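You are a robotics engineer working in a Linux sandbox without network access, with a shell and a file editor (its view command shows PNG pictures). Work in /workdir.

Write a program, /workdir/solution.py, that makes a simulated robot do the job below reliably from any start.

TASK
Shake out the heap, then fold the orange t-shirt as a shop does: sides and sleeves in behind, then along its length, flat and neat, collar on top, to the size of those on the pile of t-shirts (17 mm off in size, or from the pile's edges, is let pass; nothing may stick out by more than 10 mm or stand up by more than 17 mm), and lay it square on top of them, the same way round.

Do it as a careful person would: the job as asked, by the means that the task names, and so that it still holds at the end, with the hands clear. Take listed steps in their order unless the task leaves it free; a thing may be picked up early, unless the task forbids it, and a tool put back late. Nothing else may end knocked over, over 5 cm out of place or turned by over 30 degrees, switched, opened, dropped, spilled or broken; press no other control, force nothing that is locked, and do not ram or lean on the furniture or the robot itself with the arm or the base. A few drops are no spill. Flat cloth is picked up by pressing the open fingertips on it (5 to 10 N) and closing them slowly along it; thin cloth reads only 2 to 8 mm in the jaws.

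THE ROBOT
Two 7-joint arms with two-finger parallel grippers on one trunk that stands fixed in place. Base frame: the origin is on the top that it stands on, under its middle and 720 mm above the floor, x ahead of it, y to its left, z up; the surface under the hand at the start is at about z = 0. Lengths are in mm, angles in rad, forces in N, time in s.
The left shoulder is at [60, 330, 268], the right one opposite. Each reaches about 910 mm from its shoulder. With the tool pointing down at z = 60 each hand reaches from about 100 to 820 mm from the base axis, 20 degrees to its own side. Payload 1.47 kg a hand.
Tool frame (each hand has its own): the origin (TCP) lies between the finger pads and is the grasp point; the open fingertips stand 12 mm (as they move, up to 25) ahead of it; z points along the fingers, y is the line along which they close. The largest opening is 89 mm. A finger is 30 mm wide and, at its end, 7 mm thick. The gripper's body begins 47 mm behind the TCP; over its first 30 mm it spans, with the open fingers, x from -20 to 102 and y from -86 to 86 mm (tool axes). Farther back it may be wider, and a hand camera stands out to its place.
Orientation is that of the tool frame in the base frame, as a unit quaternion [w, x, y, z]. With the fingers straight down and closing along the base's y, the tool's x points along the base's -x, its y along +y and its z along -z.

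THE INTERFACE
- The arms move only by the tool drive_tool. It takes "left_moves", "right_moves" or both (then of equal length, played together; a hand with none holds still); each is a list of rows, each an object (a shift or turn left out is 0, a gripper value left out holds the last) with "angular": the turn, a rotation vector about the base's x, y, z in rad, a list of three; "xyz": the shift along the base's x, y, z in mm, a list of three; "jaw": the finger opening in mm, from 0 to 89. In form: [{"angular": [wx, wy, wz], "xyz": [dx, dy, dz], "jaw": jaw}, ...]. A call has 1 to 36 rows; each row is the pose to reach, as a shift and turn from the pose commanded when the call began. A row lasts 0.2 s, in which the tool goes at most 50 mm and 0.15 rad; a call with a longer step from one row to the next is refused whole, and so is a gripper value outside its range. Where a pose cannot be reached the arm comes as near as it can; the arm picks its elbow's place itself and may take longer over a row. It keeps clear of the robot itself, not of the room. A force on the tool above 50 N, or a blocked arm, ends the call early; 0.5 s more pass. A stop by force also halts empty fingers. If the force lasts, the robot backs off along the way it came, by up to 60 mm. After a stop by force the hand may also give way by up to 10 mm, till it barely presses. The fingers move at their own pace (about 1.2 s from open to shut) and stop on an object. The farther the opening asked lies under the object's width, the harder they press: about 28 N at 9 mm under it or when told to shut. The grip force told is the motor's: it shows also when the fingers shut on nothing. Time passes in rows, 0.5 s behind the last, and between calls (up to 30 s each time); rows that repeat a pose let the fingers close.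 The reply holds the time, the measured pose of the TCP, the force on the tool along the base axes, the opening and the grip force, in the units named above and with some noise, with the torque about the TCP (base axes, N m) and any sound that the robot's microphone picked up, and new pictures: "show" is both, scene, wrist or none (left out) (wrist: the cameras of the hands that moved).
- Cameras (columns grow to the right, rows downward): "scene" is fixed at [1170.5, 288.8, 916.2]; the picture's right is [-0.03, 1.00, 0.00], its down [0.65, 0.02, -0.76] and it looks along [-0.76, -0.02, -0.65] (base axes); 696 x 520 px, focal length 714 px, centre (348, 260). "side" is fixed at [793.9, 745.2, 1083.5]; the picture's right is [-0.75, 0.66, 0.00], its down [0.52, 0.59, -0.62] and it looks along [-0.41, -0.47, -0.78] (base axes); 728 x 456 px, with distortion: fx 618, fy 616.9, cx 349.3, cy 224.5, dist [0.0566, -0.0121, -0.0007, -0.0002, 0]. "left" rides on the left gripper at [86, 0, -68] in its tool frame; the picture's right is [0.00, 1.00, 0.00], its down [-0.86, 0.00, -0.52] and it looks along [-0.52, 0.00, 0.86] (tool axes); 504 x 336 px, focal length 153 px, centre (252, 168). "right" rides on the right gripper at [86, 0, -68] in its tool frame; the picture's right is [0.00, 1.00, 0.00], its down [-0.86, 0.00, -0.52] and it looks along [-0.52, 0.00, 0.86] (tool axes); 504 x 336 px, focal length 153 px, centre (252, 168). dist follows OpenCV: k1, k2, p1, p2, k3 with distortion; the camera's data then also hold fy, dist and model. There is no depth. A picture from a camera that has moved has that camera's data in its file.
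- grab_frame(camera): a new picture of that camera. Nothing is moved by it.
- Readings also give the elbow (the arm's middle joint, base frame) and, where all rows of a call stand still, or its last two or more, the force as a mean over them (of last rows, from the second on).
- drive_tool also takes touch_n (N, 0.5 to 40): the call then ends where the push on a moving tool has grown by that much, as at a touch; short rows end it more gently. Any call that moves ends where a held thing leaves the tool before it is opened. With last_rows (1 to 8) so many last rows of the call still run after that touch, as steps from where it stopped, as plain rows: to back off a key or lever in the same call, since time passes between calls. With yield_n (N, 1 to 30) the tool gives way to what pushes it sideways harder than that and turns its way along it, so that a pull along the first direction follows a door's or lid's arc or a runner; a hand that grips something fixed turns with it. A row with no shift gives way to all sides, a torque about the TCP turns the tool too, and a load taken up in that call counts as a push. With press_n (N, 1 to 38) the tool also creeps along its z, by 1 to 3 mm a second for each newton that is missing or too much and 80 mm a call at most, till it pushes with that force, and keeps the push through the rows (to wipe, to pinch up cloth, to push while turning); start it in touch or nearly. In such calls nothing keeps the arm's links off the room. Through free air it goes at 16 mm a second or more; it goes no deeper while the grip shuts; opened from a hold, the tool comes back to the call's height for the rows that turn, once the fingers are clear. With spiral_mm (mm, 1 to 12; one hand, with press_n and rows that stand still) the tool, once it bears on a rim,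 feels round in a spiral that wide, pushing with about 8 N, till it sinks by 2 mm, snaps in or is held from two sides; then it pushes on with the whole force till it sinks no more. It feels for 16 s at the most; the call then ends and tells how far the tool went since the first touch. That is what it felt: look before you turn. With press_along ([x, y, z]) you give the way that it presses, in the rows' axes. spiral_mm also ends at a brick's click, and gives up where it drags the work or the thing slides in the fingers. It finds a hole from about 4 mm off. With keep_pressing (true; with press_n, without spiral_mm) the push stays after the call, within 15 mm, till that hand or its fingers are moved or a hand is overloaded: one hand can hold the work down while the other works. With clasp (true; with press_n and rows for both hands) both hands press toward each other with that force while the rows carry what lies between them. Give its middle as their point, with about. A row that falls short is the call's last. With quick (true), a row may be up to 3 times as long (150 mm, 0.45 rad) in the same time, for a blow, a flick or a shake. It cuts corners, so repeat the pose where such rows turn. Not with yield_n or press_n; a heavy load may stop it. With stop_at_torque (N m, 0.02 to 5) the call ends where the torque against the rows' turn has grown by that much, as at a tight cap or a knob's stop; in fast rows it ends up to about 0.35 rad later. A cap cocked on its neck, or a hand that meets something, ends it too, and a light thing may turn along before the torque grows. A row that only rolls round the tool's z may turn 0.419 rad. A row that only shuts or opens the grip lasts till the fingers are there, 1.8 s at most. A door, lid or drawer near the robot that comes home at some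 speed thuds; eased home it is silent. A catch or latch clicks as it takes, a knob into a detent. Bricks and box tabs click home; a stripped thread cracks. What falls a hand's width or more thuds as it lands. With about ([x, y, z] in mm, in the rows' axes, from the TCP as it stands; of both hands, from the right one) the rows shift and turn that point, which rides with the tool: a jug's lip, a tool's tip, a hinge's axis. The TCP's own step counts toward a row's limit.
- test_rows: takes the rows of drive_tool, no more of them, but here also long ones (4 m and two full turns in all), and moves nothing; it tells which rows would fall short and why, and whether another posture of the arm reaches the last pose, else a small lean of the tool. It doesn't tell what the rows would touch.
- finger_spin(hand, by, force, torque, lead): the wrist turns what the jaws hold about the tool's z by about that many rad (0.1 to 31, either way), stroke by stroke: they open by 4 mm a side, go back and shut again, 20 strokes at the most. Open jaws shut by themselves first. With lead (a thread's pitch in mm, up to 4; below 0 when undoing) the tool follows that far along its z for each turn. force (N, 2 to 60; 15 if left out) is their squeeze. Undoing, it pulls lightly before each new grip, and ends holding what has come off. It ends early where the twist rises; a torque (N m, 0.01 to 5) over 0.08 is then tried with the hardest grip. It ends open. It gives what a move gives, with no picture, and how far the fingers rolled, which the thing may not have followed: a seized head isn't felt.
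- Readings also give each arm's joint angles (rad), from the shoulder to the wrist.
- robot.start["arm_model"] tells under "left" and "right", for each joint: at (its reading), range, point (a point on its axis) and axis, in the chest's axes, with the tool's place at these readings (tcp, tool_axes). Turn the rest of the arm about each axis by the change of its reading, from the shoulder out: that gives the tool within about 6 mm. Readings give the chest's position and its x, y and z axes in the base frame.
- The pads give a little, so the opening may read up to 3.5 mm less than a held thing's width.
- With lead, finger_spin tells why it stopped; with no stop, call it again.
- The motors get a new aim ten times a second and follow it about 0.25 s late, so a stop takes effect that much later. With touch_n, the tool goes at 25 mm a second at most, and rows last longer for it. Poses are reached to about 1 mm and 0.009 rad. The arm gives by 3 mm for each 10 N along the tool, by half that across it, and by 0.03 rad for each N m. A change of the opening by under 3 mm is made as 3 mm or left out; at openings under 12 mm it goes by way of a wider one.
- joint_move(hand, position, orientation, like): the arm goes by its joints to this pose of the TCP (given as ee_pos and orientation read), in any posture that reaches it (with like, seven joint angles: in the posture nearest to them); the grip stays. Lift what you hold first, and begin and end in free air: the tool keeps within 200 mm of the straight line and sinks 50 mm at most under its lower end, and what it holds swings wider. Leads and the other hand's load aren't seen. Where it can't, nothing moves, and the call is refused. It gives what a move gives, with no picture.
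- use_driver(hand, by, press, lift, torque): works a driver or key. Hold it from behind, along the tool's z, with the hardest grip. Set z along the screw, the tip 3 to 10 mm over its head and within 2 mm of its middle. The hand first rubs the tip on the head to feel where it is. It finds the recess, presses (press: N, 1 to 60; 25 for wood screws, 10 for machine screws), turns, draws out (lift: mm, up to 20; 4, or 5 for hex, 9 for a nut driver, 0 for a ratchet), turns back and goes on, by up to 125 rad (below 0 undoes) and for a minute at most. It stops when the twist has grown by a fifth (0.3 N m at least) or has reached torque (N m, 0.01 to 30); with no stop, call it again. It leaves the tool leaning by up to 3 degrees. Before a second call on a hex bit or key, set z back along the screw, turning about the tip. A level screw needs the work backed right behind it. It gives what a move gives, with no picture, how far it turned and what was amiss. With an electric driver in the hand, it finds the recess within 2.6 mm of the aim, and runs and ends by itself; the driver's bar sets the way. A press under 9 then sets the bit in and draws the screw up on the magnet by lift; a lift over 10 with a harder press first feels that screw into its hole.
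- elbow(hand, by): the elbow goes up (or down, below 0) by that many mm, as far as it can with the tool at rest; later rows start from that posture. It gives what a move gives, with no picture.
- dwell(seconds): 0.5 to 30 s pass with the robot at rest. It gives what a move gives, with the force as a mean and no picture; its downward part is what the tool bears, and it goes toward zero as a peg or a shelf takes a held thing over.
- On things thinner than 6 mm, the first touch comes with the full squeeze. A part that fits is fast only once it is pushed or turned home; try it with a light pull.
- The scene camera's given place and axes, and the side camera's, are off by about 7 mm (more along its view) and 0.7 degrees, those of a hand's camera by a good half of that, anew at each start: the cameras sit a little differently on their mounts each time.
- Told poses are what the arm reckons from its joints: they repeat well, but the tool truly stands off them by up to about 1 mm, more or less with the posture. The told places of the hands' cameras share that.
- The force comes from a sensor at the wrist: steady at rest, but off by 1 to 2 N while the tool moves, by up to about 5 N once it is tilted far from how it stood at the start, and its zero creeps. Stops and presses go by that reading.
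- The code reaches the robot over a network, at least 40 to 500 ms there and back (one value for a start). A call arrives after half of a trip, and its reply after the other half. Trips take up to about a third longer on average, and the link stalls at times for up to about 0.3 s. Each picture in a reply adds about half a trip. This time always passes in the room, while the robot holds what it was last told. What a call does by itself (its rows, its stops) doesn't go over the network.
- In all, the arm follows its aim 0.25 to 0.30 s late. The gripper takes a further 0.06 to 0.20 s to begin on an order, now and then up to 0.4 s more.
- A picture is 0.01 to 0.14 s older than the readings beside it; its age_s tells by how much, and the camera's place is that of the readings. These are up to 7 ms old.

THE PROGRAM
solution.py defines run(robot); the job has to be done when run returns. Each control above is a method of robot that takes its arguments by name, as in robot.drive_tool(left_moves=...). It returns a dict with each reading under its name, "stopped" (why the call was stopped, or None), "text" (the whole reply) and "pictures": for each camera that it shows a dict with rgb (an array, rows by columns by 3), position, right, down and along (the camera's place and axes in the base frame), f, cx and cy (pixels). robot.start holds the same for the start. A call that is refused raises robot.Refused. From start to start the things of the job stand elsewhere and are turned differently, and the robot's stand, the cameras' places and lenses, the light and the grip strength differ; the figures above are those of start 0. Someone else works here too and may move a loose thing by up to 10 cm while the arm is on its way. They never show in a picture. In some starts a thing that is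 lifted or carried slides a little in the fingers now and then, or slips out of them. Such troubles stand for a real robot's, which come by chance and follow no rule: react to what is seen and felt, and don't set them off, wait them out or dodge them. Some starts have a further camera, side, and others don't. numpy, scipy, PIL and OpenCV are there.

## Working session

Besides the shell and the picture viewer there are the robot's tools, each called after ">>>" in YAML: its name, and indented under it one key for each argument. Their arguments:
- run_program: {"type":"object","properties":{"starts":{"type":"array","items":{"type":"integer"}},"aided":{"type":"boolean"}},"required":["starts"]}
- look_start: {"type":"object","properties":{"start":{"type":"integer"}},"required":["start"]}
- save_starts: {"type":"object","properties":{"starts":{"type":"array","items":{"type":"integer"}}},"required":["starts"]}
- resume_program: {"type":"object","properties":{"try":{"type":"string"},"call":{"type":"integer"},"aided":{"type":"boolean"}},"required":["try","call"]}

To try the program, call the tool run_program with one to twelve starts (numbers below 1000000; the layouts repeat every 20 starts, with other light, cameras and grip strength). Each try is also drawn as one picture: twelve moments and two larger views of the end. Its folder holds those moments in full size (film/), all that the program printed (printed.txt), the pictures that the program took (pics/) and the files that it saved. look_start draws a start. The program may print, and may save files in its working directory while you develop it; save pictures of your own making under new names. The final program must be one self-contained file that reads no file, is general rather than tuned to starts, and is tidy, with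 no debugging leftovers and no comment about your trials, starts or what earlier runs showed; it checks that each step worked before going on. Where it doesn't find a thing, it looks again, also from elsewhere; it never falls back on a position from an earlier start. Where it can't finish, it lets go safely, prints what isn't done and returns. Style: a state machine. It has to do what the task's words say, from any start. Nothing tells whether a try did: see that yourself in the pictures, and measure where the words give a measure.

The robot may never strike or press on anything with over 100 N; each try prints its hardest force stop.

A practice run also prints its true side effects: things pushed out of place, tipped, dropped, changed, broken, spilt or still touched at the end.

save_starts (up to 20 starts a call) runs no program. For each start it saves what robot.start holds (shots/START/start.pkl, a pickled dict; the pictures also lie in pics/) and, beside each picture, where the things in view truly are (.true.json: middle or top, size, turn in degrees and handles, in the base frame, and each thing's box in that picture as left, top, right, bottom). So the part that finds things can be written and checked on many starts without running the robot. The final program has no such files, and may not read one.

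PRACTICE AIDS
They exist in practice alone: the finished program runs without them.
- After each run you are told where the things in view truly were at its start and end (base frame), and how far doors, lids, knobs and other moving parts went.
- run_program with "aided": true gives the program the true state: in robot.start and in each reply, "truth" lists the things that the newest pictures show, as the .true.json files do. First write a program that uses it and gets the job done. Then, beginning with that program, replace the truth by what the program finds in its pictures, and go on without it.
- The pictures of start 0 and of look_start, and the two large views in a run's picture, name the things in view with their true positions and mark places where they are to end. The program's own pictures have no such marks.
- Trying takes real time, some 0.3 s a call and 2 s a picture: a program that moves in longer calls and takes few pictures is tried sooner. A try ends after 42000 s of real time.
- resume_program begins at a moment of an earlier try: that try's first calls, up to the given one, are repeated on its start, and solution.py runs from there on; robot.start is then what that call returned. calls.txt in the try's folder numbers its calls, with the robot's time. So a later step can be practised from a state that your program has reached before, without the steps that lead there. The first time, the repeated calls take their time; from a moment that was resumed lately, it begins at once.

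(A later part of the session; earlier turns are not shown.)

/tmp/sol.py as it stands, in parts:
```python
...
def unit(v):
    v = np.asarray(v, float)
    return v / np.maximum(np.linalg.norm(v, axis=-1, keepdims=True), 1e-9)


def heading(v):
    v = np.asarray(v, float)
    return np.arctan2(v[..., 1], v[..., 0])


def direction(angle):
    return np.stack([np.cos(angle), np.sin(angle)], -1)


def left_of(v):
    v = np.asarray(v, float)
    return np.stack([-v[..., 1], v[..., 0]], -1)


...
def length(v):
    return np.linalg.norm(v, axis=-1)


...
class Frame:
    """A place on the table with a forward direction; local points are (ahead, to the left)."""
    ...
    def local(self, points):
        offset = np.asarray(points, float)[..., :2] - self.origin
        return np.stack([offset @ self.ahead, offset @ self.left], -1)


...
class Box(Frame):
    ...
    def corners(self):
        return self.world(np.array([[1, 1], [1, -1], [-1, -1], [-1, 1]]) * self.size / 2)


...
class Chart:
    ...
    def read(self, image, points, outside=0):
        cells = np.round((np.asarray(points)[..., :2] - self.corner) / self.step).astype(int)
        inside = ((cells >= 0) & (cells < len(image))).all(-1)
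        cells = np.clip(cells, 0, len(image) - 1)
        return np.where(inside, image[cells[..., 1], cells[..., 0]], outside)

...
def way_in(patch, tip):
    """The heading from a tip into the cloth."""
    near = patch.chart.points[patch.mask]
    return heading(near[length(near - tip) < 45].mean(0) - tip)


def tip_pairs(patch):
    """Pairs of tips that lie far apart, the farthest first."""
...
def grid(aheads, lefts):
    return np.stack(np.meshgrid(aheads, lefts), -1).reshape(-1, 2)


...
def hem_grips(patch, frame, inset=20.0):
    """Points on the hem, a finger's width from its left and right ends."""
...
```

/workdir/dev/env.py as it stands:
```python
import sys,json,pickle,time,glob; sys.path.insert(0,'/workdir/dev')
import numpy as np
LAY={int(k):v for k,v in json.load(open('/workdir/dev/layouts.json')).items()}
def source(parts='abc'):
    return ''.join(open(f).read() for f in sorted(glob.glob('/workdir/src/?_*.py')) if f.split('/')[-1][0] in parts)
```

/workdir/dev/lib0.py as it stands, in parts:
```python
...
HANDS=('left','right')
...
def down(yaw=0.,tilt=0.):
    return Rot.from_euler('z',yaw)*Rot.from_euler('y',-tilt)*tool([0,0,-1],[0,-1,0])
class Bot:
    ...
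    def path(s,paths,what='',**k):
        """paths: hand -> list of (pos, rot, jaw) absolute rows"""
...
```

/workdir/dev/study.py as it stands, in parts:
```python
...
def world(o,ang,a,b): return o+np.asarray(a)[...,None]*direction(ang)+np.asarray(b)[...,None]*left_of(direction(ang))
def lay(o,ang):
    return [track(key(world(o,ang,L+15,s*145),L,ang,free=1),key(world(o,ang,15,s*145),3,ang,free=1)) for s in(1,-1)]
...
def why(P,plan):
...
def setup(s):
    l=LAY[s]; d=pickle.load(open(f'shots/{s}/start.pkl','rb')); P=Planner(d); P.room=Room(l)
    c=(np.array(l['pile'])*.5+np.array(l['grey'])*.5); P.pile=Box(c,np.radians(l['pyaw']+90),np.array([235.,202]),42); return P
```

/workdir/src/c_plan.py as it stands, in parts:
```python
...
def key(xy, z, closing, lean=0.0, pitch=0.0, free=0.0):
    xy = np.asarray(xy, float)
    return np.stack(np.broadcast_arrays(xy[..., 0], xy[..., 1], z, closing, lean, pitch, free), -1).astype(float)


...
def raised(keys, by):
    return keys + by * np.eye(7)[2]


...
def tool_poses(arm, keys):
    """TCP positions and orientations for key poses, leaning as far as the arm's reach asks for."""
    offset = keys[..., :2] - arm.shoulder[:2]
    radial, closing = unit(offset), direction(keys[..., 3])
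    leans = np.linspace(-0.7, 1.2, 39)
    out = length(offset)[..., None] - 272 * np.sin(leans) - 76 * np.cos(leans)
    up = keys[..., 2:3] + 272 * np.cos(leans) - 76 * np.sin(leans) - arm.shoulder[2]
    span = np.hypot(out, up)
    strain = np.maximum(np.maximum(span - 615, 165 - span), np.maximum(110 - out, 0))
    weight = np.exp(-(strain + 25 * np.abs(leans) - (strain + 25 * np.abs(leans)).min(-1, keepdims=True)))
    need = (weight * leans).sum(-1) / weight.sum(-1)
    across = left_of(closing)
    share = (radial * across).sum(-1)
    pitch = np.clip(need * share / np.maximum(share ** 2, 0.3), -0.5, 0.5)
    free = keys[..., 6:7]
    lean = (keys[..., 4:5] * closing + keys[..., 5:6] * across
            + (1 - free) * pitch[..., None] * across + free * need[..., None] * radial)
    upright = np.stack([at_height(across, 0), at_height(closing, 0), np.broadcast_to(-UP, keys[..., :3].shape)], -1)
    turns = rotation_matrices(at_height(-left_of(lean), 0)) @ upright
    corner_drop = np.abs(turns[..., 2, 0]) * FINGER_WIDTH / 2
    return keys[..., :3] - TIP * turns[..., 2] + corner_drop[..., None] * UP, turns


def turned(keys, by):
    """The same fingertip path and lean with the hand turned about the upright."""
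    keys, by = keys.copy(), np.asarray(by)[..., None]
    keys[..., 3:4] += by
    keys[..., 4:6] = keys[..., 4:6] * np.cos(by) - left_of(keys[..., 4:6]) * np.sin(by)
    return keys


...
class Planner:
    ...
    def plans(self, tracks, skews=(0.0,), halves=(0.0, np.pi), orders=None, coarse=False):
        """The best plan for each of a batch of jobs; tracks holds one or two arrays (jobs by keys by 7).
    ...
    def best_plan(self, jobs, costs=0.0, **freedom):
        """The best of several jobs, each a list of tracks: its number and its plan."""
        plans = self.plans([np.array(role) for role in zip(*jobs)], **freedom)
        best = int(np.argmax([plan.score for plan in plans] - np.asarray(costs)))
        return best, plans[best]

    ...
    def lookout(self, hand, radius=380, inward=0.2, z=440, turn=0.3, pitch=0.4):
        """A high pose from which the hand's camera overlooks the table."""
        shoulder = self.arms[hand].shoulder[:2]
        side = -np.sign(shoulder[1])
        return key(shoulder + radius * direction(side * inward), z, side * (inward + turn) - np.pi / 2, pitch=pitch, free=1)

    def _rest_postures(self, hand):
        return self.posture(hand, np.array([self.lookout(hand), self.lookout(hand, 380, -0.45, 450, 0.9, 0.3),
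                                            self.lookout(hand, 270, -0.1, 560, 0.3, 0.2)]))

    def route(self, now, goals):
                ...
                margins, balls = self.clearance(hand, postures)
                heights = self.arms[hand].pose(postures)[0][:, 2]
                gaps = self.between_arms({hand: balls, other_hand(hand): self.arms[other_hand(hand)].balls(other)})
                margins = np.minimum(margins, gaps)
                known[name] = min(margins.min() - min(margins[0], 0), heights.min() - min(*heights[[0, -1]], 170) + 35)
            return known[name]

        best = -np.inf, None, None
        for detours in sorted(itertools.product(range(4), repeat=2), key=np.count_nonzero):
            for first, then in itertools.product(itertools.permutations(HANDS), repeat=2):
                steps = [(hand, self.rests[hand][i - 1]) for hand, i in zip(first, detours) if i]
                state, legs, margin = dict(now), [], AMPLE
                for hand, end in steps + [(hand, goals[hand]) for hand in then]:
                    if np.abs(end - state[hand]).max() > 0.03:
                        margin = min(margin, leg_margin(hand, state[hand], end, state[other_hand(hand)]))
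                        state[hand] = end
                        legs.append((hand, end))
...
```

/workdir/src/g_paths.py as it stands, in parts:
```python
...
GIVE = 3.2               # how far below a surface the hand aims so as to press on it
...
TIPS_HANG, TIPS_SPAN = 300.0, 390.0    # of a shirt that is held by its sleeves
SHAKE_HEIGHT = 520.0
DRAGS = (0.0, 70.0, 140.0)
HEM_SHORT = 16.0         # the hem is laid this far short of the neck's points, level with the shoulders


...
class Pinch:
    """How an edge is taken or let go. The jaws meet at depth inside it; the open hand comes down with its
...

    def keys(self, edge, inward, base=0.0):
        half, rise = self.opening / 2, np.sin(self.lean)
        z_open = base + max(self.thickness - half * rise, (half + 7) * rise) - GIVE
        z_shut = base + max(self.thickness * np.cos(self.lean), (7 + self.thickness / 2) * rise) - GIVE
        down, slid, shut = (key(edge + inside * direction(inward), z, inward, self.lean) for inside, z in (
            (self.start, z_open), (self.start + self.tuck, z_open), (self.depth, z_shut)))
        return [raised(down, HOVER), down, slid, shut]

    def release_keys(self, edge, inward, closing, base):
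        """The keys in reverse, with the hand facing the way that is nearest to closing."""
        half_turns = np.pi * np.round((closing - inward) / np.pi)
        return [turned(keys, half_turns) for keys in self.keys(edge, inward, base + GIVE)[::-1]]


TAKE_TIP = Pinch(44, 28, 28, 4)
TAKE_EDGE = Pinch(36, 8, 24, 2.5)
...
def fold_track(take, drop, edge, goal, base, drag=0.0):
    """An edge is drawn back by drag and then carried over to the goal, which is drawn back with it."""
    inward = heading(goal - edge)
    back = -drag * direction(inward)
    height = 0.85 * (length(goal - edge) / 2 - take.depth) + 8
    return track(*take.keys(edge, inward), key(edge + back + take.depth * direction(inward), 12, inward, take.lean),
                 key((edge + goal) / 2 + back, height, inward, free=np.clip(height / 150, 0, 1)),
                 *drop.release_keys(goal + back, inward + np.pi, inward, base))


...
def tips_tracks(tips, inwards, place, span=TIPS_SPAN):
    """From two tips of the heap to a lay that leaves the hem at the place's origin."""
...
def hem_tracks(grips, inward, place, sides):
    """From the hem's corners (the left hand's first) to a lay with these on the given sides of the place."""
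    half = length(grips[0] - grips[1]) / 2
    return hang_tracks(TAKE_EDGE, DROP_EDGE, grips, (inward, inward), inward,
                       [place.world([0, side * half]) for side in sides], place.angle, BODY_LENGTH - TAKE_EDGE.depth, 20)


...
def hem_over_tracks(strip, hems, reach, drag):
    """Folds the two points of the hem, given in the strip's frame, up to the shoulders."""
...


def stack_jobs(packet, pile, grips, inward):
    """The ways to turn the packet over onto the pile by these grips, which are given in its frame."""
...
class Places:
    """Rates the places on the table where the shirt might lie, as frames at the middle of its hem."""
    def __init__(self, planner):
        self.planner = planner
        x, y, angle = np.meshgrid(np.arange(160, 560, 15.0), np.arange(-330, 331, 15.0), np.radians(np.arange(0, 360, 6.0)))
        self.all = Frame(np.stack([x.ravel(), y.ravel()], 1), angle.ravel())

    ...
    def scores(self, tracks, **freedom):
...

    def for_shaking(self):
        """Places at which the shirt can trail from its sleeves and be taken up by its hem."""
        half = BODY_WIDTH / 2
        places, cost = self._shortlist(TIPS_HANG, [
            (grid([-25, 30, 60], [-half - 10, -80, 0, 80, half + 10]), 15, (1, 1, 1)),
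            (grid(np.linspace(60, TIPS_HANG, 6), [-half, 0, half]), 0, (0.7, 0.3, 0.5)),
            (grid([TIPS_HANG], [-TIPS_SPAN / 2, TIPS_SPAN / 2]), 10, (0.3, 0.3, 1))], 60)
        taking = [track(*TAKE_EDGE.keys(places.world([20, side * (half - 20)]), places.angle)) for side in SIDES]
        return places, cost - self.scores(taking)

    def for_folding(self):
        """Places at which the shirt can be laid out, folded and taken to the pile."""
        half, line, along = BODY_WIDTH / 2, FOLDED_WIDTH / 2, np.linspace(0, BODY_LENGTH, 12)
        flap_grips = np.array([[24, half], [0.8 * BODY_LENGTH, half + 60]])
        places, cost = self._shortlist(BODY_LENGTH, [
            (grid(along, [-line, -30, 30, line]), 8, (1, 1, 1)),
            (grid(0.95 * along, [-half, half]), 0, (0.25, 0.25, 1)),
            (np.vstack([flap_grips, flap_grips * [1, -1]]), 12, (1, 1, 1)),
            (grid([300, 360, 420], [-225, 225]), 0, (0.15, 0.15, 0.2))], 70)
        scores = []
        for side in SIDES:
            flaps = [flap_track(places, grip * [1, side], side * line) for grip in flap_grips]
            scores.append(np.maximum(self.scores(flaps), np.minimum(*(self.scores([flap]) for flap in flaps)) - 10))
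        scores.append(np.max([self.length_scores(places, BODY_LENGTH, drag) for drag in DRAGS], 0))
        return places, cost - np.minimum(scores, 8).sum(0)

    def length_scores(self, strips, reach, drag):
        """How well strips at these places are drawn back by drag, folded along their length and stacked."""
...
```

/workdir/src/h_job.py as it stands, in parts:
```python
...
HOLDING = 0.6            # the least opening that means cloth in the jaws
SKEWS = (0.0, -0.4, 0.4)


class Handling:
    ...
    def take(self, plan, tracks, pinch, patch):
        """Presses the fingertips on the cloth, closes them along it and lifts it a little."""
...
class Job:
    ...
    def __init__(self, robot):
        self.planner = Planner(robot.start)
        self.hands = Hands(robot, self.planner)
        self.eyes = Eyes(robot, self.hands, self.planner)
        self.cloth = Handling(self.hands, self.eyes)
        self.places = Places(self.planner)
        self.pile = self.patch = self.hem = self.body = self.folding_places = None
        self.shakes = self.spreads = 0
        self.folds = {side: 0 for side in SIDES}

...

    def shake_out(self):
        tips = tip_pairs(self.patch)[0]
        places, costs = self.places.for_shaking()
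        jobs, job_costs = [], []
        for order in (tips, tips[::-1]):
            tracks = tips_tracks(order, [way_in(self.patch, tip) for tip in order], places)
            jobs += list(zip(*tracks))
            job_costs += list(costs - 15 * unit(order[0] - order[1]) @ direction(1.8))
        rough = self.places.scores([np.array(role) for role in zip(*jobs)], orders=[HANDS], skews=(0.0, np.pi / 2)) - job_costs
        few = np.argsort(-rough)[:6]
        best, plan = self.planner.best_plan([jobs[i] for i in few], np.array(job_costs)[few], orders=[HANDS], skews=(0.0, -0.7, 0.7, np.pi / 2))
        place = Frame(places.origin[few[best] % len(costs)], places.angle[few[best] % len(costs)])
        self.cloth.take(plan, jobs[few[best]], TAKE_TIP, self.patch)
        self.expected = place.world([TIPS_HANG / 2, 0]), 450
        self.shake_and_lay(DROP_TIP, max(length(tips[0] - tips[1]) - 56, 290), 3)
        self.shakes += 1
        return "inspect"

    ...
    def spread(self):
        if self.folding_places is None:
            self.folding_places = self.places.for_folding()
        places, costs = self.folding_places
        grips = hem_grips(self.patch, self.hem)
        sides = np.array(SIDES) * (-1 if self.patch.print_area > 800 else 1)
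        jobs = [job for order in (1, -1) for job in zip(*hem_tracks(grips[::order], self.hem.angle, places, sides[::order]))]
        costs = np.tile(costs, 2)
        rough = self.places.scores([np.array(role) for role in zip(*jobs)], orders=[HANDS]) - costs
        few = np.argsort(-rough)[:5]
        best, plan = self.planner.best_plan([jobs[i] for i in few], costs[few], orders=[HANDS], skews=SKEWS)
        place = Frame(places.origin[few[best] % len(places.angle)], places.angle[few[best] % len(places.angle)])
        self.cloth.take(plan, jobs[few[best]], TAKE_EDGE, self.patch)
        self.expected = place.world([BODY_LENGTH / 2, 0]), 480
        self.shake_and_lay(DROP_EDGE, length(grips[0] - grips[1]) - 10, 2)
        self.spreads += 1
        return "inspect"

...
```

```bash
cd /workdir; python3 - <<'E'
import sys; sys.path.insert(0,'dev'); from ed import sub
sub('c_plan.py','''    keys, by = keys.copy(), np.asarray(by)[..., None]
    keys[..., 3:4] += by
''','''    by = np.asarray(by)[..., None]
    keys = keys + by * np.eye(7)[3]
''')
sub('g_paths.py','''(grid(np.linspace(60, TIPS_HANG, 6), [-half, 0, half]), 0,''','''(grid(np.linspace(60, TIPS_HANG, 5), np.linspace(-half, half, 5)), 0,''')
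sub('h_job.py','''    def shake_out(self):
        tips = tip_pairs(self.patch)[0]
        places, costs = self.places.for_shaking()
        jobs, job_costs = [], []
        for order in (tips, tips[::-1]):
            tracks = tips_tracks(order, [way_in(self.patch, tip) for tip in order], places)
            jobs += list(zip(*tracks))
            job_costs += list(costs - 15 * unit(order[0] - order[1]) @ direction(1.8))
        rough = self.places.scores([np.array(role) for role in zip(*jobs)], orders=[HANDS], skews=(0.0, np.pi / 2)) - job_costs
        few = np.argsort(-rough)[:6]
        best, plan = self.planner.best_plan([jobs[i] for i in few], np.array(job_costs)[few], orders=[HANDS], skews=(0.0, -0.7, 0.7, np.pi / 2))
        place = Frame(places.origin[few[best] % len(costs)], places.angle[few[best] % len(costs)])
        self.cloth.take(plan, jobs[few[best]], TAKE_TIP, self.patch)
''','''    def shake_out(self):
        tips = tip_pairs(self.patch)[0]
        place, tracks, plan = self.places.plan_shaking(tips, np.array([way_in(self.patch, tip) for tip in tips]))
        self.cloth.take(plan, tracks, TAKE_TIP, self.patch)
''')
sub('h_job.py','''        if self.folding_places is None:
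            self.folding_places = self.places.for_folding()
        places, costs = self.folding_places
        grips = hem_grips(self.patch, self.hem)
        sides = np.array(SIDES) * (-1 if self.patch.print_area > 800 else 1)
        jobs = [job for order in (1, -1) for job in zip(*hem_tracks(grips[::order], self.hem.angle, places, sides[::order]))]
        costs = np.tile(costs, 2)
        rough = self.places.scores([np.array(role) for role in zip(*jobs)], orders=[HANDS]) - costs
        few = np.argsort(-rough)[:5]
        best, plan = self.planner.best_plan([jobs[i] for i in few], costs[few], orders=[HANDS], skews=SKEWS)
        place = Frame(places.origin[few[best] % len(places.angle)], places.angle[few[best] % len(places.angle)])
        self.cloth.take(plan, jobs[few[best]], TAKE_EDGE, self.patch)
''','''        grips = hem_grips(self.patch, self.hem)
        place, tracks, plan = self.places.plan_spreading(grips, self.hem.angle, self.patch.print_area > 800)
        self.cloth.take(plan, tracks, TAKE_EDGE, self.patch)
''')
sub('h_job.py','SKEWS = (0.0, -0.4, 0.4)\n','')
sub('h_job.py','self.pile = self.patch = self.hem = self.body = self.folding_places = None','self.pile = self.patch = self.hem = self.body = None')
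sub('g_paths.py','DRAGS = (0.0, 70.0, 140.0)\n','DRAGS = (0.0, 70.0, 140.0)\nSKEWS = (0.0, -0.4, 0.4)\n')
sub('g_paths.py','''        self.planner = planner
''','''        self.planner, self.folding = planner, None
''')
sub('g_paths.py','''    def for_shaking(self):''','''    def _choose(self, places, batches, rough_skews, skews):
        """The best place with its tracks and plan, from batches of (tracks for all places, their costs)."""
        jobs = [job for tracks, _ in batches for job in zip(*tracks)]
        costs = np.concatenate([cost for _, cost in batches])
        rough = np.concatenate([self.scores(tracks, orders=[HANDS], skews=rough_skews) for tracks, _ in batches])
        few = np.argsort(costs - rough)[:8]
        best, plan = self.planner.best_plan([jobs[i] for i in few], costs[few], orders=[HANDS], skews=skews)
        place = few[best] % len(places.angle)
        return Frame(places.origin[place], places.angle[place]), jobs[few[best]], plan

    def plan_shaking(self, tips, inwards):
        """The right hand rather takes the tip that lies more to the right and, of two in line, the farther one."""
        places, costs = self.for_shaking()
        batches = [(tips_tracks(tips[::order], inwards[::order], places), costs - 15 * order * unit(tips[0] - tips[1]) @ direction(1.8))
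                   for order in (1, -1)]
        return self._choose(places, batches, (0.0, np.pi / 2), (0.0, -0.7, 0.7, np.pi / 2))

    def plan_spreading(self, grips, inward, face_up):
        """Lays the shirt face down at a place for folding; grips are the hem's left and right corners."""
        self.folding = self.folding or self.for_folding()
        places, costs = self.folding
        sides = np.array(SIDES) * (-1 if face_up else 1)
        return self._choose(places, [(hem_tracks(grips[::order], inward, places, sides[::order]), costs) for order in (1, -1)], (0.0,), SKEWS)

    def for_shaking(self):''')
E
cat > /tmp/q.py <<'E'
import sys; sys.path.insert(0,'dev')
exec(open('dev/study.py').read()); R0=Room; exec(source('defg')); Room=R0
for s in map(int,sys.argv[1:]):
    P=setup(s); l=LAY[s]; P.room.table=Box(P.room.F.world([-600,-400]),l['ang'],np.array([1200,800.])); pl=Places(P); t=time.time()
    tips=np.array(l['own'])[2:,:2]; ax=unit(tips[1]-tips[0]); tips=tips+[-20*ax,20*ax]
    F,tr,plan=pl.plan_shaking(tips,np.array([heading(ax),heading(-ax)]))
    left_far=length(tr[0][3,:2]-tips[0])<50
    print(s,'shake',np.round(F.origin),round(np.degrees(F.angle)),'left_far',left_far,why(P,plan),np.round(plan.turns,1))
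    # print is up if the hand on the far tip is on the frame's right
    face_up=bool(F.local(tr[0 if left_far else 1][-1,:2])[1]<0)
    t1=time.time(); G,tr,plan=pl.plan_spreading(F.world([[10,139],[10,-139]]),F.angle,face_up)
    print('   up' if face_up else '   down','spread',np.round(G.origin),round(np.degrees(G.angle)),why(P,plan))
    f,c=pl.folding; print('     cost',c[np.argmin(length(f.origin-G.origin)+abs(f.angle-G.angle))].round())
    for i in np.argsort(c)[:3]:
        F=Frame(f.origin[i:i+1],f.angle[i:i+1])
        print('     fold',np.round(f.origin[i]),round(np.degrees(f.angle[i])),round(c[i]),[round(pl.length_scores(F,440,d)[0]) for d in DRAGS],'lay',P.plans(lay(F.origin,F.angle))[0].margin.round())
    print('   time',round(t1-t),round(time.time()-t1))
E
export OMP_NUM_THREADS=1 OPENBLAS_NUM_THREADS=1; python3 /tmp/q.py 1 5 14 > /tmp/a.txt & python3 /tmp/q.py 13 2 0 > /tmp/b.txt; wait; cat /tmp/a.txt /tmp/b.txt
```

```text
1 shake [485. 171.] 228 left_far False 20 ['l3', 'r3']  [3.1 3.1]
   down spread [510.  59.] 168 -10 ['l0', 'r2'] r2 post -10@25/42 p[31,19,446.0] q[0.8,-0.5,0.6,1.7,0.3,1.8,0.4]
     cost 339.0
     fold [495.  44.] 168 335 [-271, -261, -347] lay -36.0
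     fold [510.  59.] 168 339 [-259, -340, -457] lay -17.0
     fold [465.  74.] 168 418 [-273, -263, -269] lay -87.0
   time 18 48
5 shake [294. 209.] 276 left_far False 12 ['l0', 'r3']  [0.  3.8]
   up spread [514.  37.] 174 -5 ['l0', 'r0'] l0 room -5@4/42 p[434,206,24.0] q[0.3,0.2,-0,2.5,-0,0.4,0.4] ; r0 post 4@25/42 p[42,-53,446.0] q[1.7,-0.6,-0,1.9,-0,1.8,0.2]
     cost 391.0
     fold [545.  30.] 180 371 [-195, -255, -451] lay -66.0
     fold [ 87. 249.] 324 374 [-183, -236, -243] lay -19.0
     fold [132. -72.] 42 375 [-304, -186, -364] lay -53.0
   time 13 28
14 shake [481. 100.] 222 left_far False 37 ['l3', 'r3']  [3.1 3.1]
   down spread [503. -39.] 144 5 ['l0', 'r3'] l0 joint 5@39/40 p[588,70,162.0] q[0.7,1.1,-0.6,0.7,0.4,1.9,-1.9] ; r3 pile -4@33/40 p[378,-120,65.0] q[0.3,0.1,0.2,2.4,0.4,0.9,-0.8]
     cost 530.0
     fold [473. -69.] 144 496 [-281, -291, -318] lay -9.0
     fold [503. -84.] 144 506 [-284, -303, -684] lay -6.0
     fold [474.   7.] 162 515 [-282, -288, -305] lay -49.0
   time 6 27
13 shake [477. 391.] 204 left_far False 31 ['l0', 'r3']  [0.  3.1]
   down spread [495.  44.] 168 -30 ['l3', 'r2'] l3 room -28@41/45 p[529,179,32.0] q[-0.2,0.8,0.7,1.6,-0.4,1.3,1.9] ; r2 post -30@28/45 p[16,4,446.0] q[1.2,-0.4,0.3,1.8,0.1,1.8,0.6]
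     cost 288.0
     fold [495.  44.] 168 288 [-250, -260, -349] lay -36.0
     fold [200.  46.] 348 350 [-250, -491, -484] lay 24.0
     fold [382. 343.] 228 394 [-251, -346, -536] lay -37.0
   time 15 52
2 shake [ 300. -195.] 30 left_far True 12 ['l0', 'r0'] r0 pile -0@3/39 p[605,193,30.0] q[0.5,1.1,0.3,1,0.3,0.8,-1.2] [ 0.  -0.7]
   down spread [ 416. -185.] 102 -9 ['l3', 'r3'] l3 joint -9@42/43 p[281,-218,162.0] q[1.1,1.1,0.3,0.6,-0.3,2,1.5] ; l3 room -3@27/43 p[193,196,408.0] q[0.7,-0.9,0,2.2,0,1.9,1.0]
     cost 356.0
     fold [393. 179.] 252 281 [-145, -180, -503] lay 20.0
     fold [347. 104.] 288 281 [-504, -412, -93] lay -50.0
     fold [495.  44.] 168 281 [-244, -277, -395] lay -39.0
   time 12 27
0 shake [415. 375.] 270 left_far True 6 ['l0', 'r3'] l0 self 6@26/36 p[221,257,225.0] q[-0.4,-1.3,0.5,2.8,0.5,1.7,1.3] [0.  3.1]
   up spread [ 243. -219.] 96 -68 ['l0', 'r0'] l0 post -68@32/41 p[91,-99,141.0] q[-0.5,-0.8,1.7,1.9,0.7,1.5,1.0] ; l0 room -18@26/41 p[65,142,370.0] q[0.3,-1.2,0.5,2.2,0.4,2,0.8] ; r0 joint -42@2/41 p[533,336,72.0] q[1.1,1.4,-0.3,0.4,-0,0.9,0.7] ; arms -65@37/41
     cost 380.0
     fold [ 315. -311.] 120 376 [-204, -213, -461] lay -66.0
     fold [ 243. -219.] 96 380 [-258, -205, -342] lay 10.0
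     fold [367. 313.] 228 395 [-220, -254, -1365] lay -57.0
   time 6 27
```

```bash
cd /workdir; cat > /tmp/r.py <<'E'
import sys; sys.path.insert(0,'dev')
exec(open('dev/study.py').read()); R0=Room; exec(source('defg')); Room=R0
PL={1:(510,59,168),5:(520,30,162),14:(503,-39,144),13:(464,-43,126),2:(320,220,270),0:(225,175,270)}
for s in map(int,sys.argv[1:]):
    P=setup(s); F=Frame(np.array(PL[s][:2],float),np.radians(PL[s][2])); size=np.array([228.,183])
    for D in (0,100):
        hems=[[0.,71],[0.,-71]]
        print(s,D,'half',why(P,P.best_plan([hem_over_tracks(F,hems,440,D)],skews=SKEWS)[1]))
        pk=Box(F.world([440-D-114,0]),F.angle,size)
        for lean in (.75,.3):
            TAKE_PACKET=Pinch(46,9,22,12,lean,26*(lean>.5)); DROP_PACKET=Pinch(36,-8,22,12,lean,40*(lean>.5))
            for name,g,inw in (('fold1',[[-114.,0]],0.),('fold2',[[-114.,65],[-114.,-65]],0.),('open1',[[100.,0]],np.pi),('open2',[[102.,68],[102.,-68]],np.pi)):
                jobs=stack_jobs(pk,P.pile,g,inw); print('   ',lean,name,why(P,P.best_plan(jobs,orders=[HANDS] if len(g)==2 else None)[1])[:330])
E
export OMP_NUM_THREADS=1 OPENBLAS_NUM_THREADS=1; python3 /tmp/r.py 1 14
```

```text
1 0 half -52 ['r3', 'l3'] r3 post -52@19/20 p[77,74,176.0] q[0.7,-0.3,1.1,2.4,-0.3,0.8,0.1] ; l3 joint -40@13/20 p[172,206,83.0] q[1,-1.4,0.7,3.3,0.4,1.2,2.4] ; l3 self -45@19/20 p[107,214,178.0] q[1.4,-1.7,0.6,3.1,0.2,1.7,2.7] ; l3 room -12@18/20 p[106,215,135.0] q[1.5,-1.7,0.8,3.2,0.3,1.6,2.8] ; arms -33@14/20
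    0.75 fold1 -84 ['l0'] l0 pile -1@38/44 p[184,-196,69.0] q[1.3,0.8,0.4,1.5,-0.9,1.5,1.0] ; arms -84@43/44
    0.75 fold2 -99 ['l0', 'r0'] l0 post -43@35/40 p[154,-131,80.0] q[-0.4,-0.9,2,2.1,0.1,0.9,0.5] ; r0 joint -99@34/40 p[275,-284,69.0] q[-1,-1.8,-0.9,3.6,-0.1,1.5,0.3] ; r0 self -57@34/40 p[275,-284,69.0] q[-1,-1.8,-0.9,3.6,-0.1,1.5,0.3] ; r0 post -5@36/40 p[204,-308,50.0] q[-1.2,-1.6,-0.7,3.5,-0.1,1.6,-0.0] ; r0 pile -20@5/40 p[283,35,26.0] 
    0.75 open1 -17 ['l3'] l3 joint -5@7/44 p[156,134,103.0] q[1.7,-1,-0.4,3.2,-0.8,1,0.1] ; l3 post -17@5/44 p[97,141,27.0] q[1.9,-0,0.1,2.9,-0.8,0.9,1.0] ; l3 pile -1@38/44 p[355,-85,69.0] q[1.2,0.6,-0.6,1.9,1.1,1.4,-1.0]
    0.75 open2 -88 ['l3', 'r0'] l3 joint -62@7/40 p[172,200,108.0] q[1.4,-2.3,-0.6,3.4,-0.8,1.9,-0.4] ; l3 self -47@7/40 p[172,200,108.0] q[1.4,-2.3,-0.6,3.4,-0.8,1.9,-0.4] ; l3 room -38@9/40 p[227,192,182.0] q[1.4,-1.4,-0.8,2.9,-0.7,1.4,-0.6] ; l3 pile 7@35/40 p[308,-28,80.0] q[1.7,0.6,-1.2,2.3,1.3,1.4,-1.3] ; r0 post -61@0/40 p[68,78,168.0] 
    0.3 fold1 -30 ['l0'] arms -30@39/43
    0.3 fold2 -50 ['l0', 'r3'] l0 post -32@35/39 p[128,-148,76.0] q[-0.6,-0.5,2.1,2.2,0.1,0.6,0.5] ; r3 joint -50@34/39 p[206,-268,77.0] q[-0.1,-1.5,-0.9,3.4,-0.5,1.3,-2.2] ; r3 self -39@34/39 p[206,-268,77.0] q[-0.1,-1.5,-0.9,3.4,-0.5,1.3,-2.2] ; r3 pile -13@3/39 p[286,34,32.0] q[0.9,0.2,0,2.4,0.8,0.5,-1.1] ; arms -45@13/39
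    0.3 open1 -9 ['l3'] l3 joint 4@6/43 p[144,136,83.0] q[1.4,-0.7,-0.1,3.1,-0.3,0.8,-0.2] ; l3 post -9@4/43 p[94,141,32.0] q[1.5,-0.4,0.2,3,-0.4,0.7,0.2]
    0.3 open2 -52 ['l3', 'r0'] l3 joint -24@6/39 p[158,205,83.0] q[1.3,-1.2,-0.2,3.2,-0.4,1.1,-0.4] ; l3 self -2@6/39 p[158,205,83.0] q[1.3,-1.2,-0.2,3.2,-0.4,1.1,-0.4] ; l3 room -41@0/39 p[107,212,161.0] q[1.7,-1.6,0.1,3.1,-0.2,1.6,-0.0] ; r0 post -26@0/39 p[78,76,162.0] q[1.6,-0.2,0.1,2.5,-0.5,0.8,0.7] ; arms -52@2/39
1 100 half -76 ['l0', 'r3'] r3 joint -19@8/21 p[552,126,77.0] q[0.8,1.2,-0,0.5,-0,1.6,-0.6] ; arms -76@17/21
    0.75 fold1 -84 ['l0'] l0 pile -1@38/44 p[184,-196,69.0] q[1.3,0.8,0.4,1.5,-0.8,1.5,1.0] ; arms -84@43/44
    0.75 fold2 -116 ['l0', 'r0'] l0 post -54@35/40 p[154,-131,80.0] q[-0.5,-0.8,2.1,2.1,-0.1,0.9,0.7] ; r0 joint -82@33/40 p[269,-225,109.0] q[-0.1,-2,-0.5,3.5,-0,1.3,1.0] ; r0 self -63@39/40 p[198,-272,210.0] q[-1.1,-1.9,-0.3,3.2,0.5,2.1,0.2] ; r0 post -22@38/40 p[196,-273,166.0] q[-1.3,-2,-0.4,3.3,0.4,2.2,0.1] ; r0 pile -13@5/40 p[381,15,26.
    0.75 open1 -6 ['r0'] r0 pile 1@38/44 p[354,-85,70.0] q[1.2,0.7,-0.7,1.8,0.4,1.6,-1.8] ; arms 3@0/44
    0.75 open2 -384 ['l3', 'r0'] l3 joint -384@29/40 p[121,-149,281.0] q[4.9,-1.7,0.5,1.5,-1,3.9,2.9] ; l3 self -46@0/40 p[195,200,169.0] q[3.5,-2.7,0.7,3.4,-1.1,2.8,-0.1] ; l3 post -50@29/40 p[121,-149,281.0] q[4.9,-1.7,0.5,1.5,-1,3.9,2.9] ; l3 pile 7@35/40 p[308,-28,80.0] q[4.6,-2.1,1.3,1.8,-0.4,3.8,2.4] ; r0 post -28@3/40 p[166,58,38.0] q[1
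    0.3 fold1 -30 ['l0'] arms -30@39/43
    0.3 fold2 -52 ['l0', 'r3'] l0 post -27@35/39 p[128,-148,76.0] q[-0.6,-0.5,2.1,2.2,0,0.6,0.6] ; r3 joint -52@34/39 p[206,-268,77.0] q[-0.1,-1.5,-0.7,3.4,-0.3,1.3,-2.3] ; r3 self -40@34/39 p[206,-268,77.0] q[-0.1,-1.5,-0.7,3.4,-0.3,1.3,-2.3] ; arms -45@23/39
    0.3 open1 27 ['r0'] 
    0.3 open2 -55 ['l3', 'r0'] l3 joint -55@2/39 p[204,193,72.0] q[0.9,-1.3,0.2,3.4,0,0.8,-0.8] ; l3 self -37@2/39 p[204,193,72.0] q[0.9,-1.3,0.2,3.4,0,0.8,-0.8] ; arms -50@1/39
14 0 half -36 ['l0', 'r3'] l0 joint -1@18/20 p[112,150,137.0] q[1.5,-1.1,0.5,3.1,-0.1,1.2,-0.4] ; l0 post -6@14/20 p[125,133,45.0] q[1.1,-0.4,0.8,3.1,-0.5,0.7,-0.0] ; l0 room -17@19/20 p[113,150,179.0] q[1.5,-1.3,0.4,3.1,-0.1,1.3,-0.5] ; l0 pile 10@3/20 p[452,-96,27.0] q[0.9,0.7,-0.1,1.6,-0.1,1,-1.2] ; r3 joint -14@18/20 p[202,273,135.0] q[1.5,1.1,0,0.6,-0.3,1.8,0.5] ; r3 room 1@14/20 p[218,261,44.0] q[1.4,1.1,0,0.9,-0.3,1.5,0.6] ; arms -36@16/20
    0.75 fold1 -96 ['l3'] l3 post 6@47/48 p[141,-211,187.0] q[1.8,0.9,-0.5,1,-0.1,1.9,-2.4] ; l3 pile -2@42/48 p[162,-242,69.0] q[1.7,1.2,-0.2,0.7,-0.3,1.8,-2.3] ; arms -96@45/48
    0.75 fold2 -78 ['l0', 'r3'] l0 post -54@28/36 p[166,-128,157.0] q[-0.4,-0.8,1.7,2,0.4,1.1,0.5] ; r3 joint -32@29/36 p[242,-250,118.0] q[0.1,-1.5,-1.2,3.3,-0.5,1.2,-2.4] ; r3 self -19@29/36 p[242,-250,118.0] q[0.1,-1.5,-1.2,3.3,-0.5,1.2,-2.4] ; r3 pile 4@4/36 p[276,39,38.0] q[0.7,0.3,0.1,2.4,1.2,0.8,-1.3] ; arms -78@33/36
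    0.75 open1 -74 ['r0'] r0 self 7@37/48 p[150,-263,278.0] q[1.3,-1.2,-0.4,2.6,-0.2,1.9,-1.3] ; r0 pile 1@42/48 p[290,-88,70.0] q[1.6,0.6,-0.9,2,0.3,1.5,-1.9] ; arms -74@0/48
    0.75 open2 -163 ['l0', 'r0'] l0 joint -117@25/36 p[88,-220,281.0] q[-0.4,-0.7,1.6,1.7,0.6,1.2,3.6] ; l0 self -56@0/36 p[194,277,168.0] q[-1.4,-1.8,-0.1,3.3,0.5,2.2,-0.2] ; l0 post -46@25/36 p[88,-220,281.0] q[-0.4,-0.7,1.6,1.7,0.6,1.2,3.6] ; l0 room -25@6/36 p[182,337,-6.0] q[-0.4,-0.6,-0.2,3.4,0.6,0.5,0.0] ; l0 pile 7@31/36 p[229,-47,80.0
    0.3 fold1 -49 ['l0'] arms -49@42/47
    0.3 fold2 -54 ['l0', 'r3'] l0 post -53@28/35 p[142,-158,121.0] q[-0.4,-0.8,1.8,2.1,0.6,0.9,0.4] ; arms -54@31/35
    0.3 open1 -49 ['r0'] r0 self 7@36/47 p[150,-263,278.0] q[1.3,-1.2,-0.4,2.6,-0.2,1.9,-1.3] ; arms -49@3/47
    0.3 open2 -63 ['l3', 'r0'] l3 joint -43@5/35 p[214,266,36.0] q[-0,-0.8,-0.3,3.3,0.4,0.7,-2.7] ; l3 self -27@5/35 p[214,266,36.0] q[-0,-0.8,-0.3,3.3,0.4,0.7,-2.7] ; l3 post -63@24/35 p[88,-220,281.0] q[-0.4,-0.8,1.5,1.7,0.8,1.3,0.3] ; l3 room -20@3/35 p[203,278,31.0] q[-0.1,-0.8,-0.3,3.3,0.4,0.8,-2.8] ; arms -51@12/35
14 100 half -33 ['r3', 'l0'] l0 joint -33@18/21 p[275,233,90.0] q[0.2,-1,0.3,3.3,0.8,0.6,-2.0] ; l0 self -14@18/21 p[275,233,90.0] q[0.2,-1,0.3,3.3,0.8,0.6,-2.0] ; arms -26@18/21
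    0.75 fold1 -92 ['l3'] l3 pile -2@42/48 p[162,-242,69.0] q[1.6,1.2,-0,0.7,-0.4,1.8,-2.2] ; arms -92@45/48
    0.75 fold2 -79 ['l0', 'r3'] l0 post -50@34/36 p[89,-224,167.0] q[-0.9,-1,2.2,1.1,0.1,1.7,0.8] ; r3 joint -34@29/36 p[243,-251,117.0] q[0,-1.4,-0.9,3.3,-0.3,1.1,-2.6] ; r3 self -21@29/36 p[243,-251,117.0] q[0,-1.4,-0.9,3.3,-0.3,1.1,-2.6] ; r3 pile 8@5/36 p[367,-27,26.0] q[0.4,0.4,0.1,2.3,1,0.9,-1.3] ; arms -79@34/36
    0.75 open1 -58 ['r0'] r0 self 8@37/48 p[150,-263,278.0] q[1.2,-1.1,-0.3,2.6,-0.2,1.9,-1.4] ; r0 pile 1@42/48 p[291,-87,70.0] q[1.5,0.5,-0.7,2,0.2,1.5,-1.9] ; arms -58@2/48
    0.75 open2 -465 ['l0', 'r0'] l0 joint -154@6/36 p[252,69,64.0] q[0.3,-0.3,0.8,2.9,-1.8,0.3,3.8] ; l0 self -29@3/36 p[185,101,40.0] q[0.3,-0.8,1.3,3.2,-1,-0.1,3.6] ; l0 pile 7@31/36 p[342,-139,80.0] q[1,0.6,-0.3,1.8,1,1.3,-3.7] ; r0 joint -465@21/36 p[177,-192,312.0] q[0.5,1.2,-0.5,-1.7,-1.1,3.7,2.0] ; r0 self -59@24/36 p[112,-207,288.0] q[
    0.3 fold1 -49 ['l0'] arms -49@42/47
    0.3 fold2 -64 ['l0', 'r3'] l0 post -64@34/35 p[95,-216,206.0] q[-0.6,-0.7,2,1.7,0.2,1.2,0.7] ; arms -61@34/35
    0.3 open1 8 ['r0'] r0 self 8@36/47 p[150,-263,278.0] q[1.2,-1.1,-0.3,2.6,-0.2,1.9,-1.4]
    0.3 open2 -51 ['l3', 'r0'] l3 joint -11@2/35 p[282,213,75.0] q[0.5,-0.7,-0.2,3.2,0.4,0.4,-2.2] ; arms -51@12/35
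```

```bash
cd /workdir; python3 - <<'E'
import sys; sys.path.insert(0,'dev'); from ed import sub
sub('c_plan.py','''    leans = np.linspace(-0.7, 1.2, 39)
    out = length(offset)[..., None] - 272 * np.sin(leans) - 76 * np.cos(leans)
    up = keys[..., 2:3] + 272 * np.cos(leans) - 76 * np.sin(leans) - arm.shoulder[2]
    span = np.hypot(out, up)
    strain = np.maximum(np.maximum(span - 615, 165 - span), np.maximum(110 - out, 0))
    weight = np.exp(-(strain + 25 * np.abs(leans) - (strain + 25 * np.abs(leans)).min(-1, keepdims=True)))
    need = (weight * leans).sum(-1) / weight.sum(-1)
    across = left_of(closing)
''','''    across = left_of(closing)
    wished = keys[..., 4:5] * closing + keys[..., 5:6] * across
    leans = np.linspace(-0.9, 1.2, 43)
    out = length(offset)[..., None] - 272 * np.sin(leans) - 76 * np.cos(leans)
    up = keys[..., 2:3] + 272 * np.cos(leans) - 76 * np.sin(leans) - arm.shoulder[2]
    span = np.hypot(out, up)
    extra = leans - (wished * radial).sum(-1, keepdims=True)
    strain = np.maximum(np.maximum(span - 615, 195 - span), np.maximum(130 - out, 0)) + 25 * np.abs(extra)
    weight = np.exp(strain.min(-1, keepdims=True) - strain)
    need = (weight * extra).sum(-1) / weight.sum(-1)
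''')
sub('c_plan.py','''    lean = (keys[..., 4:5] * closing + keys[..., 5:6] * across
            + (1 - free) * pitch[..., None] * across + free * need[..., None] * radial)
''','''    lean = wished + (1 - free) * pitch[..., None] * across + free * need[..., None] * radial
''')
sub('c_plan.py','''                                            self.lookout(hand, 270, -0.1, 560, 0.3, 0.2)]))''','''                                            self.lookout(hand, 270, -0.1, 560, 0.3, 0.2), self.lookout(hand, 420, -1.1, 480, 0.9, 0.3)]))''')
sub('c_plan.py','itertools.product(range(4), repeat=2)','itertools.product(range(5), repeat=2)')
sub('g_paths.py','''    def keys(self, edge, inward, base=0.0):''','''    def keys(self, edge, inward, base=0.0, free=0.0):''')
sub('g_paths.py','''inward, self.lean) for inside, z in (''','''inward, self.lean, free=free) for inside, z in (''')
sub('g_paths.py','''        return [raised(down, HOVER), down, slid, shut]''','''        return [key(down[..., :2], base + HOVER, inward, self.lean / 2, free=1), down, slid, shut]''')
sub('g_paths.py','self.keys(edge, inward, base + GIVE)[::-1]','self.keys(edge, inward, base + GIVE, free=1)[::-1]')
sub('g_paths.py','''key(edge + back + take.depth * direction(inward), 12, inward, take.lean),''','''key(edge + back + take.depth * direction(inward), 12 + drag / 7, inward, free=drag > 0),''')
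sub('g_paths.py','DRAGS = (0.0, 70.0, 140.0)','DRAGS = (0.0, 70.0, 140.0, 200.0)')
sub('g_paths.py','flap_grips = np.array([[24, half], [0.8 * BODY_LENGTH, half + 60]])','flap_grips = np.array([[60, half], [0.8 * BODY_LENGTH, half + 60]])')
E
sed -i 's/1:(510,59,168)/1:(535,20,162)/; s/for D in (0,100)/for D in (140,200)/' /tmp/r.py
export OMP_NUM_THREADS=1 OPENBLAS_NUM_THREADS=1; python3 /tmp/r.py 1 14 | cut -c1-300
```

```text
1 140 half -4 ['r3', 'l3'] 
    0.75 fold1 -6 ['r3'] 
    0.75 fold2 -54 ['l0', 'r3'] l0 post -54@32/36 p[154,-131,80.0] q[-0.6,-0.7,2.2,2,-0.2,1,0.8] ; arms -47@4/36
    0.75 open1 -6 ['r0'] r0 pile 0@37/42 p[354,-85,69.0] q[1.1,0.6,-0.5,1.8,0.2,1.6,-1.7]
    0.75 open2 -77 ['l3', 'r0'] l3 joint -39@2/36 p[231,177,21.0] q[-0,-0.7,1.5,3.3,-0.2,-0.2,-0.2] ; l3 self -46@2/36 p[231,177,21.0] q[-0,-0.7,1.5,3.3,-0.2,-0.2,-0.2] ; l3 pile 7@32/36 p[308,-28,80.0] q[1,0.3,-0.4,2.3,1.1,1,-1.2] ; r0 pile 7@32/36 p[387,-150,80.0] q[1.1,0.7,-0.8,1.8,0.4,1.7,-2.1] 
    0.3 fold1 27 ['r3'] 
    0.3 fold2 -34 ['l0', 'r0'] l0 post -34@33/37 p[128,-148,76.0] q[-0.5,-0.5,2.1,2.2,0.2,0.6,0.5] ; r0 pile 8@3/37 p[443,-25,32.0] q[0.5,0.4,0.1,2.1,0.6,0.7,2.0] ; arms 9@21/37
    0.3 open1 27 ['r0'] 
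    0.3 open2 -61 ['l3', 'r0'] l3 joint 3@3/37 p[277,171,28.0] q[0,-0.3,0.8,3.1,-0.2,0.1,-0.9] ; l3 self 6@4/37 p[283,170,31.0] q[-0,-0.3,0.8,3.1,-0.2,0.1,-0.9] ; arms -48@4/37
1 200 half -5 ['r3', 'l3'] r3 pile -25@17/23 p[313,11,44.0] q[0.8,0.2,0.2,2.5,-1.2,0.4,0.9]
    0.75 fold1 -6 ['r3'] 
    0.75 fold2 -63 ['l0', 'r3'] l0 joint -19@2/36 p[549,92,38.0] q[0.3,1.3,0.1,0.5,0.2,2,-1.5] ; l0 post -63@32/36 p[154,-131,80.0] q[-0.7,-0.6,2.3,2,-0.3,1,0.8] ; arms -46@21/36
    0.75 open1 -6 ['r0'] r0 pile 0@37/42 p[355,-85,69.0] q[0.9,0.6,-0.3,1.8,0.2,1.5,-1.6]
    0.75 open2 -211 ['l3', 'r0'] l3 joint -14@2/36 p[296,148,46.0] q[-0.4,-0.3,1.4,3.2,0.1,-0.4,-1.0] ; l3 self -38@2/36 p[296,148,46.0] q[-0.4,-0.3,1.4,3.2,0.1,-0.4,-1.0] ; l3 room -21@8/36 p[424,200,54.0] q[-1.2,0.1,1.3,2.8,-0.9,-0,-0.9] ; l3 pile 7@32/36 p[308,-28,80.0] q[-1.4,-0.5,2,2.3,1.3,1.4,
    0.3 fold1 27 ['r3'] 
    0.3 fold2 -77 ['l0', 'r3'] l0 post -13@32/37 p[125,-146,71.0] q[-0.7,-0.4,2.3,2.2,-0.1,0.6,0.7] ; arms -46@21/37
    0.3 open1 27 ['r0'] 
    0.3 open2 -50 ['l3', 'r0'] r0 pile -25@4/37 p[297,20,32.0] q[0.9,0.2,0.1,2.5,-1.1,0.3,0.7] ; arms -50@4/37
14 140 half 14 ['r3', 'l3'] 
    0.75 fold1 -6 ['r3'] 
    0.75 fold2 -88 ['l0', 'r3'] l0 post -57@33/34 p[94,-218,201.0] q[-0.7,-0.7,2.1,1.6,0.1,1.3,0.8] ; r3 pile 8@4/34 p[399,-50,26.0] q[0.4,0.5,-0,2.2,0.9,1,-1.3] ; arms -88@32/34
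    0.75 open1 -13 ['r0'] r0 pile 1@41/46 p[291,-87,69.0] q[1.4,0.5,-0.6,2,0.2,1.5,-1.8] ; arms -13@2/46
    0.75 open2 -95 ['l3', 'r0'] l3 joint -39@4/34 p[320,189,27.0] q[1.5,-1.1,-1.8,3.1,0.6,-0.4,-3.2] ; l3 self -9@2/34 p[264,225,13.0] q[1.3,-0.8,-1.4,3.2,0.8,-0.2,-3.1] ; l3 room -67@4/34 p[320,189,27.0] q[1.5,-1.1,-1.8,3.1,0.6,-0.4,-3.2] ; l3 pile 7@30/34 p[229,-47,80.0] q[0.5,0,0.4,2.6,1.5,0.6,-1
    0.3 fold1 11 ['r3'] 
    0.3 fold2 -67 ['l0', 'r3'] l0 post -67@29/35 p[113,-193,80.0] q[-0.7,-0.7,2.2,1.9,0.3,0.9,0.7] ; arms -52@12/35
    0.3 open1 11 ['r0'] 
    0.3 open2 -51 ['l3', 'r0'] l3 room 8@1/35 p[317,187,116.0] q[0.5,-0.5,-0.1,2.9,0.3,0.7,-2.1] ; arms -51@12/35
14 200 half -9 ['r3', 'l3'] 
    0.75 fold1 -6 ['r3'] 
    0.75 fold2 -423 ['l3', 'r3'] l3 joint -423@12/34 p[311,-17,264.0] q[0.8,1.8,-0.2,-1.5,0.2,2.6,0.8] ; r3 joint -337@31/34 p[98,-199,87.0] q[0.4,-1.1,1.4,2.8,0.6,1.5,4.7] ; r3 self -18@33/34 p[99,-204,203.0] q[0.6,-1.3,0.8,2.8,0.3,1.8,4.6] ; arms -58@12/34
    0.75 open1 -6 ['r0'] r0 pile 0@41/46 p[291,-87,69.0] q[1.2,0.5,-0.4,2,0.1,1.5,-1.7]
    0.75 open2 -147 ['l3', 'r0'] l3 joint 2@4/34 p[367,153,27.0] q[1.9,-1.2,-1.8,3,0.5,-0.7,-3.0] ; l3 room -89@4/34 p[367,153,27.0] q[1.9,-1.2,-1.8,3,0.5,-0.7,-3.0] ; l3 pile 6@29/34 p[234,-36,71.0] q[1.5,0.1,-0.6,2.6,1.5,0.7,-1.1] ; r0 pile 7@30/34 p[342,-139,80.0] q[1.4,0.7,-1,1.9,0.4,1.6,-2.2] ;
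    0.3 fold1 11 ['r3'] 
    0.3 fold2 -70 ['l0', 'r3'] l0 post -70@31/35 p[95,-216,76.0] q[-0.8,-0.7,2.3,1.8,0.2,0.9,0.8] ; arms -56@31/35
    0.3 open1 12 ['r0'] 
    0.3 open2 -51 ['l3', 'r0'] arms -51@12/35
```

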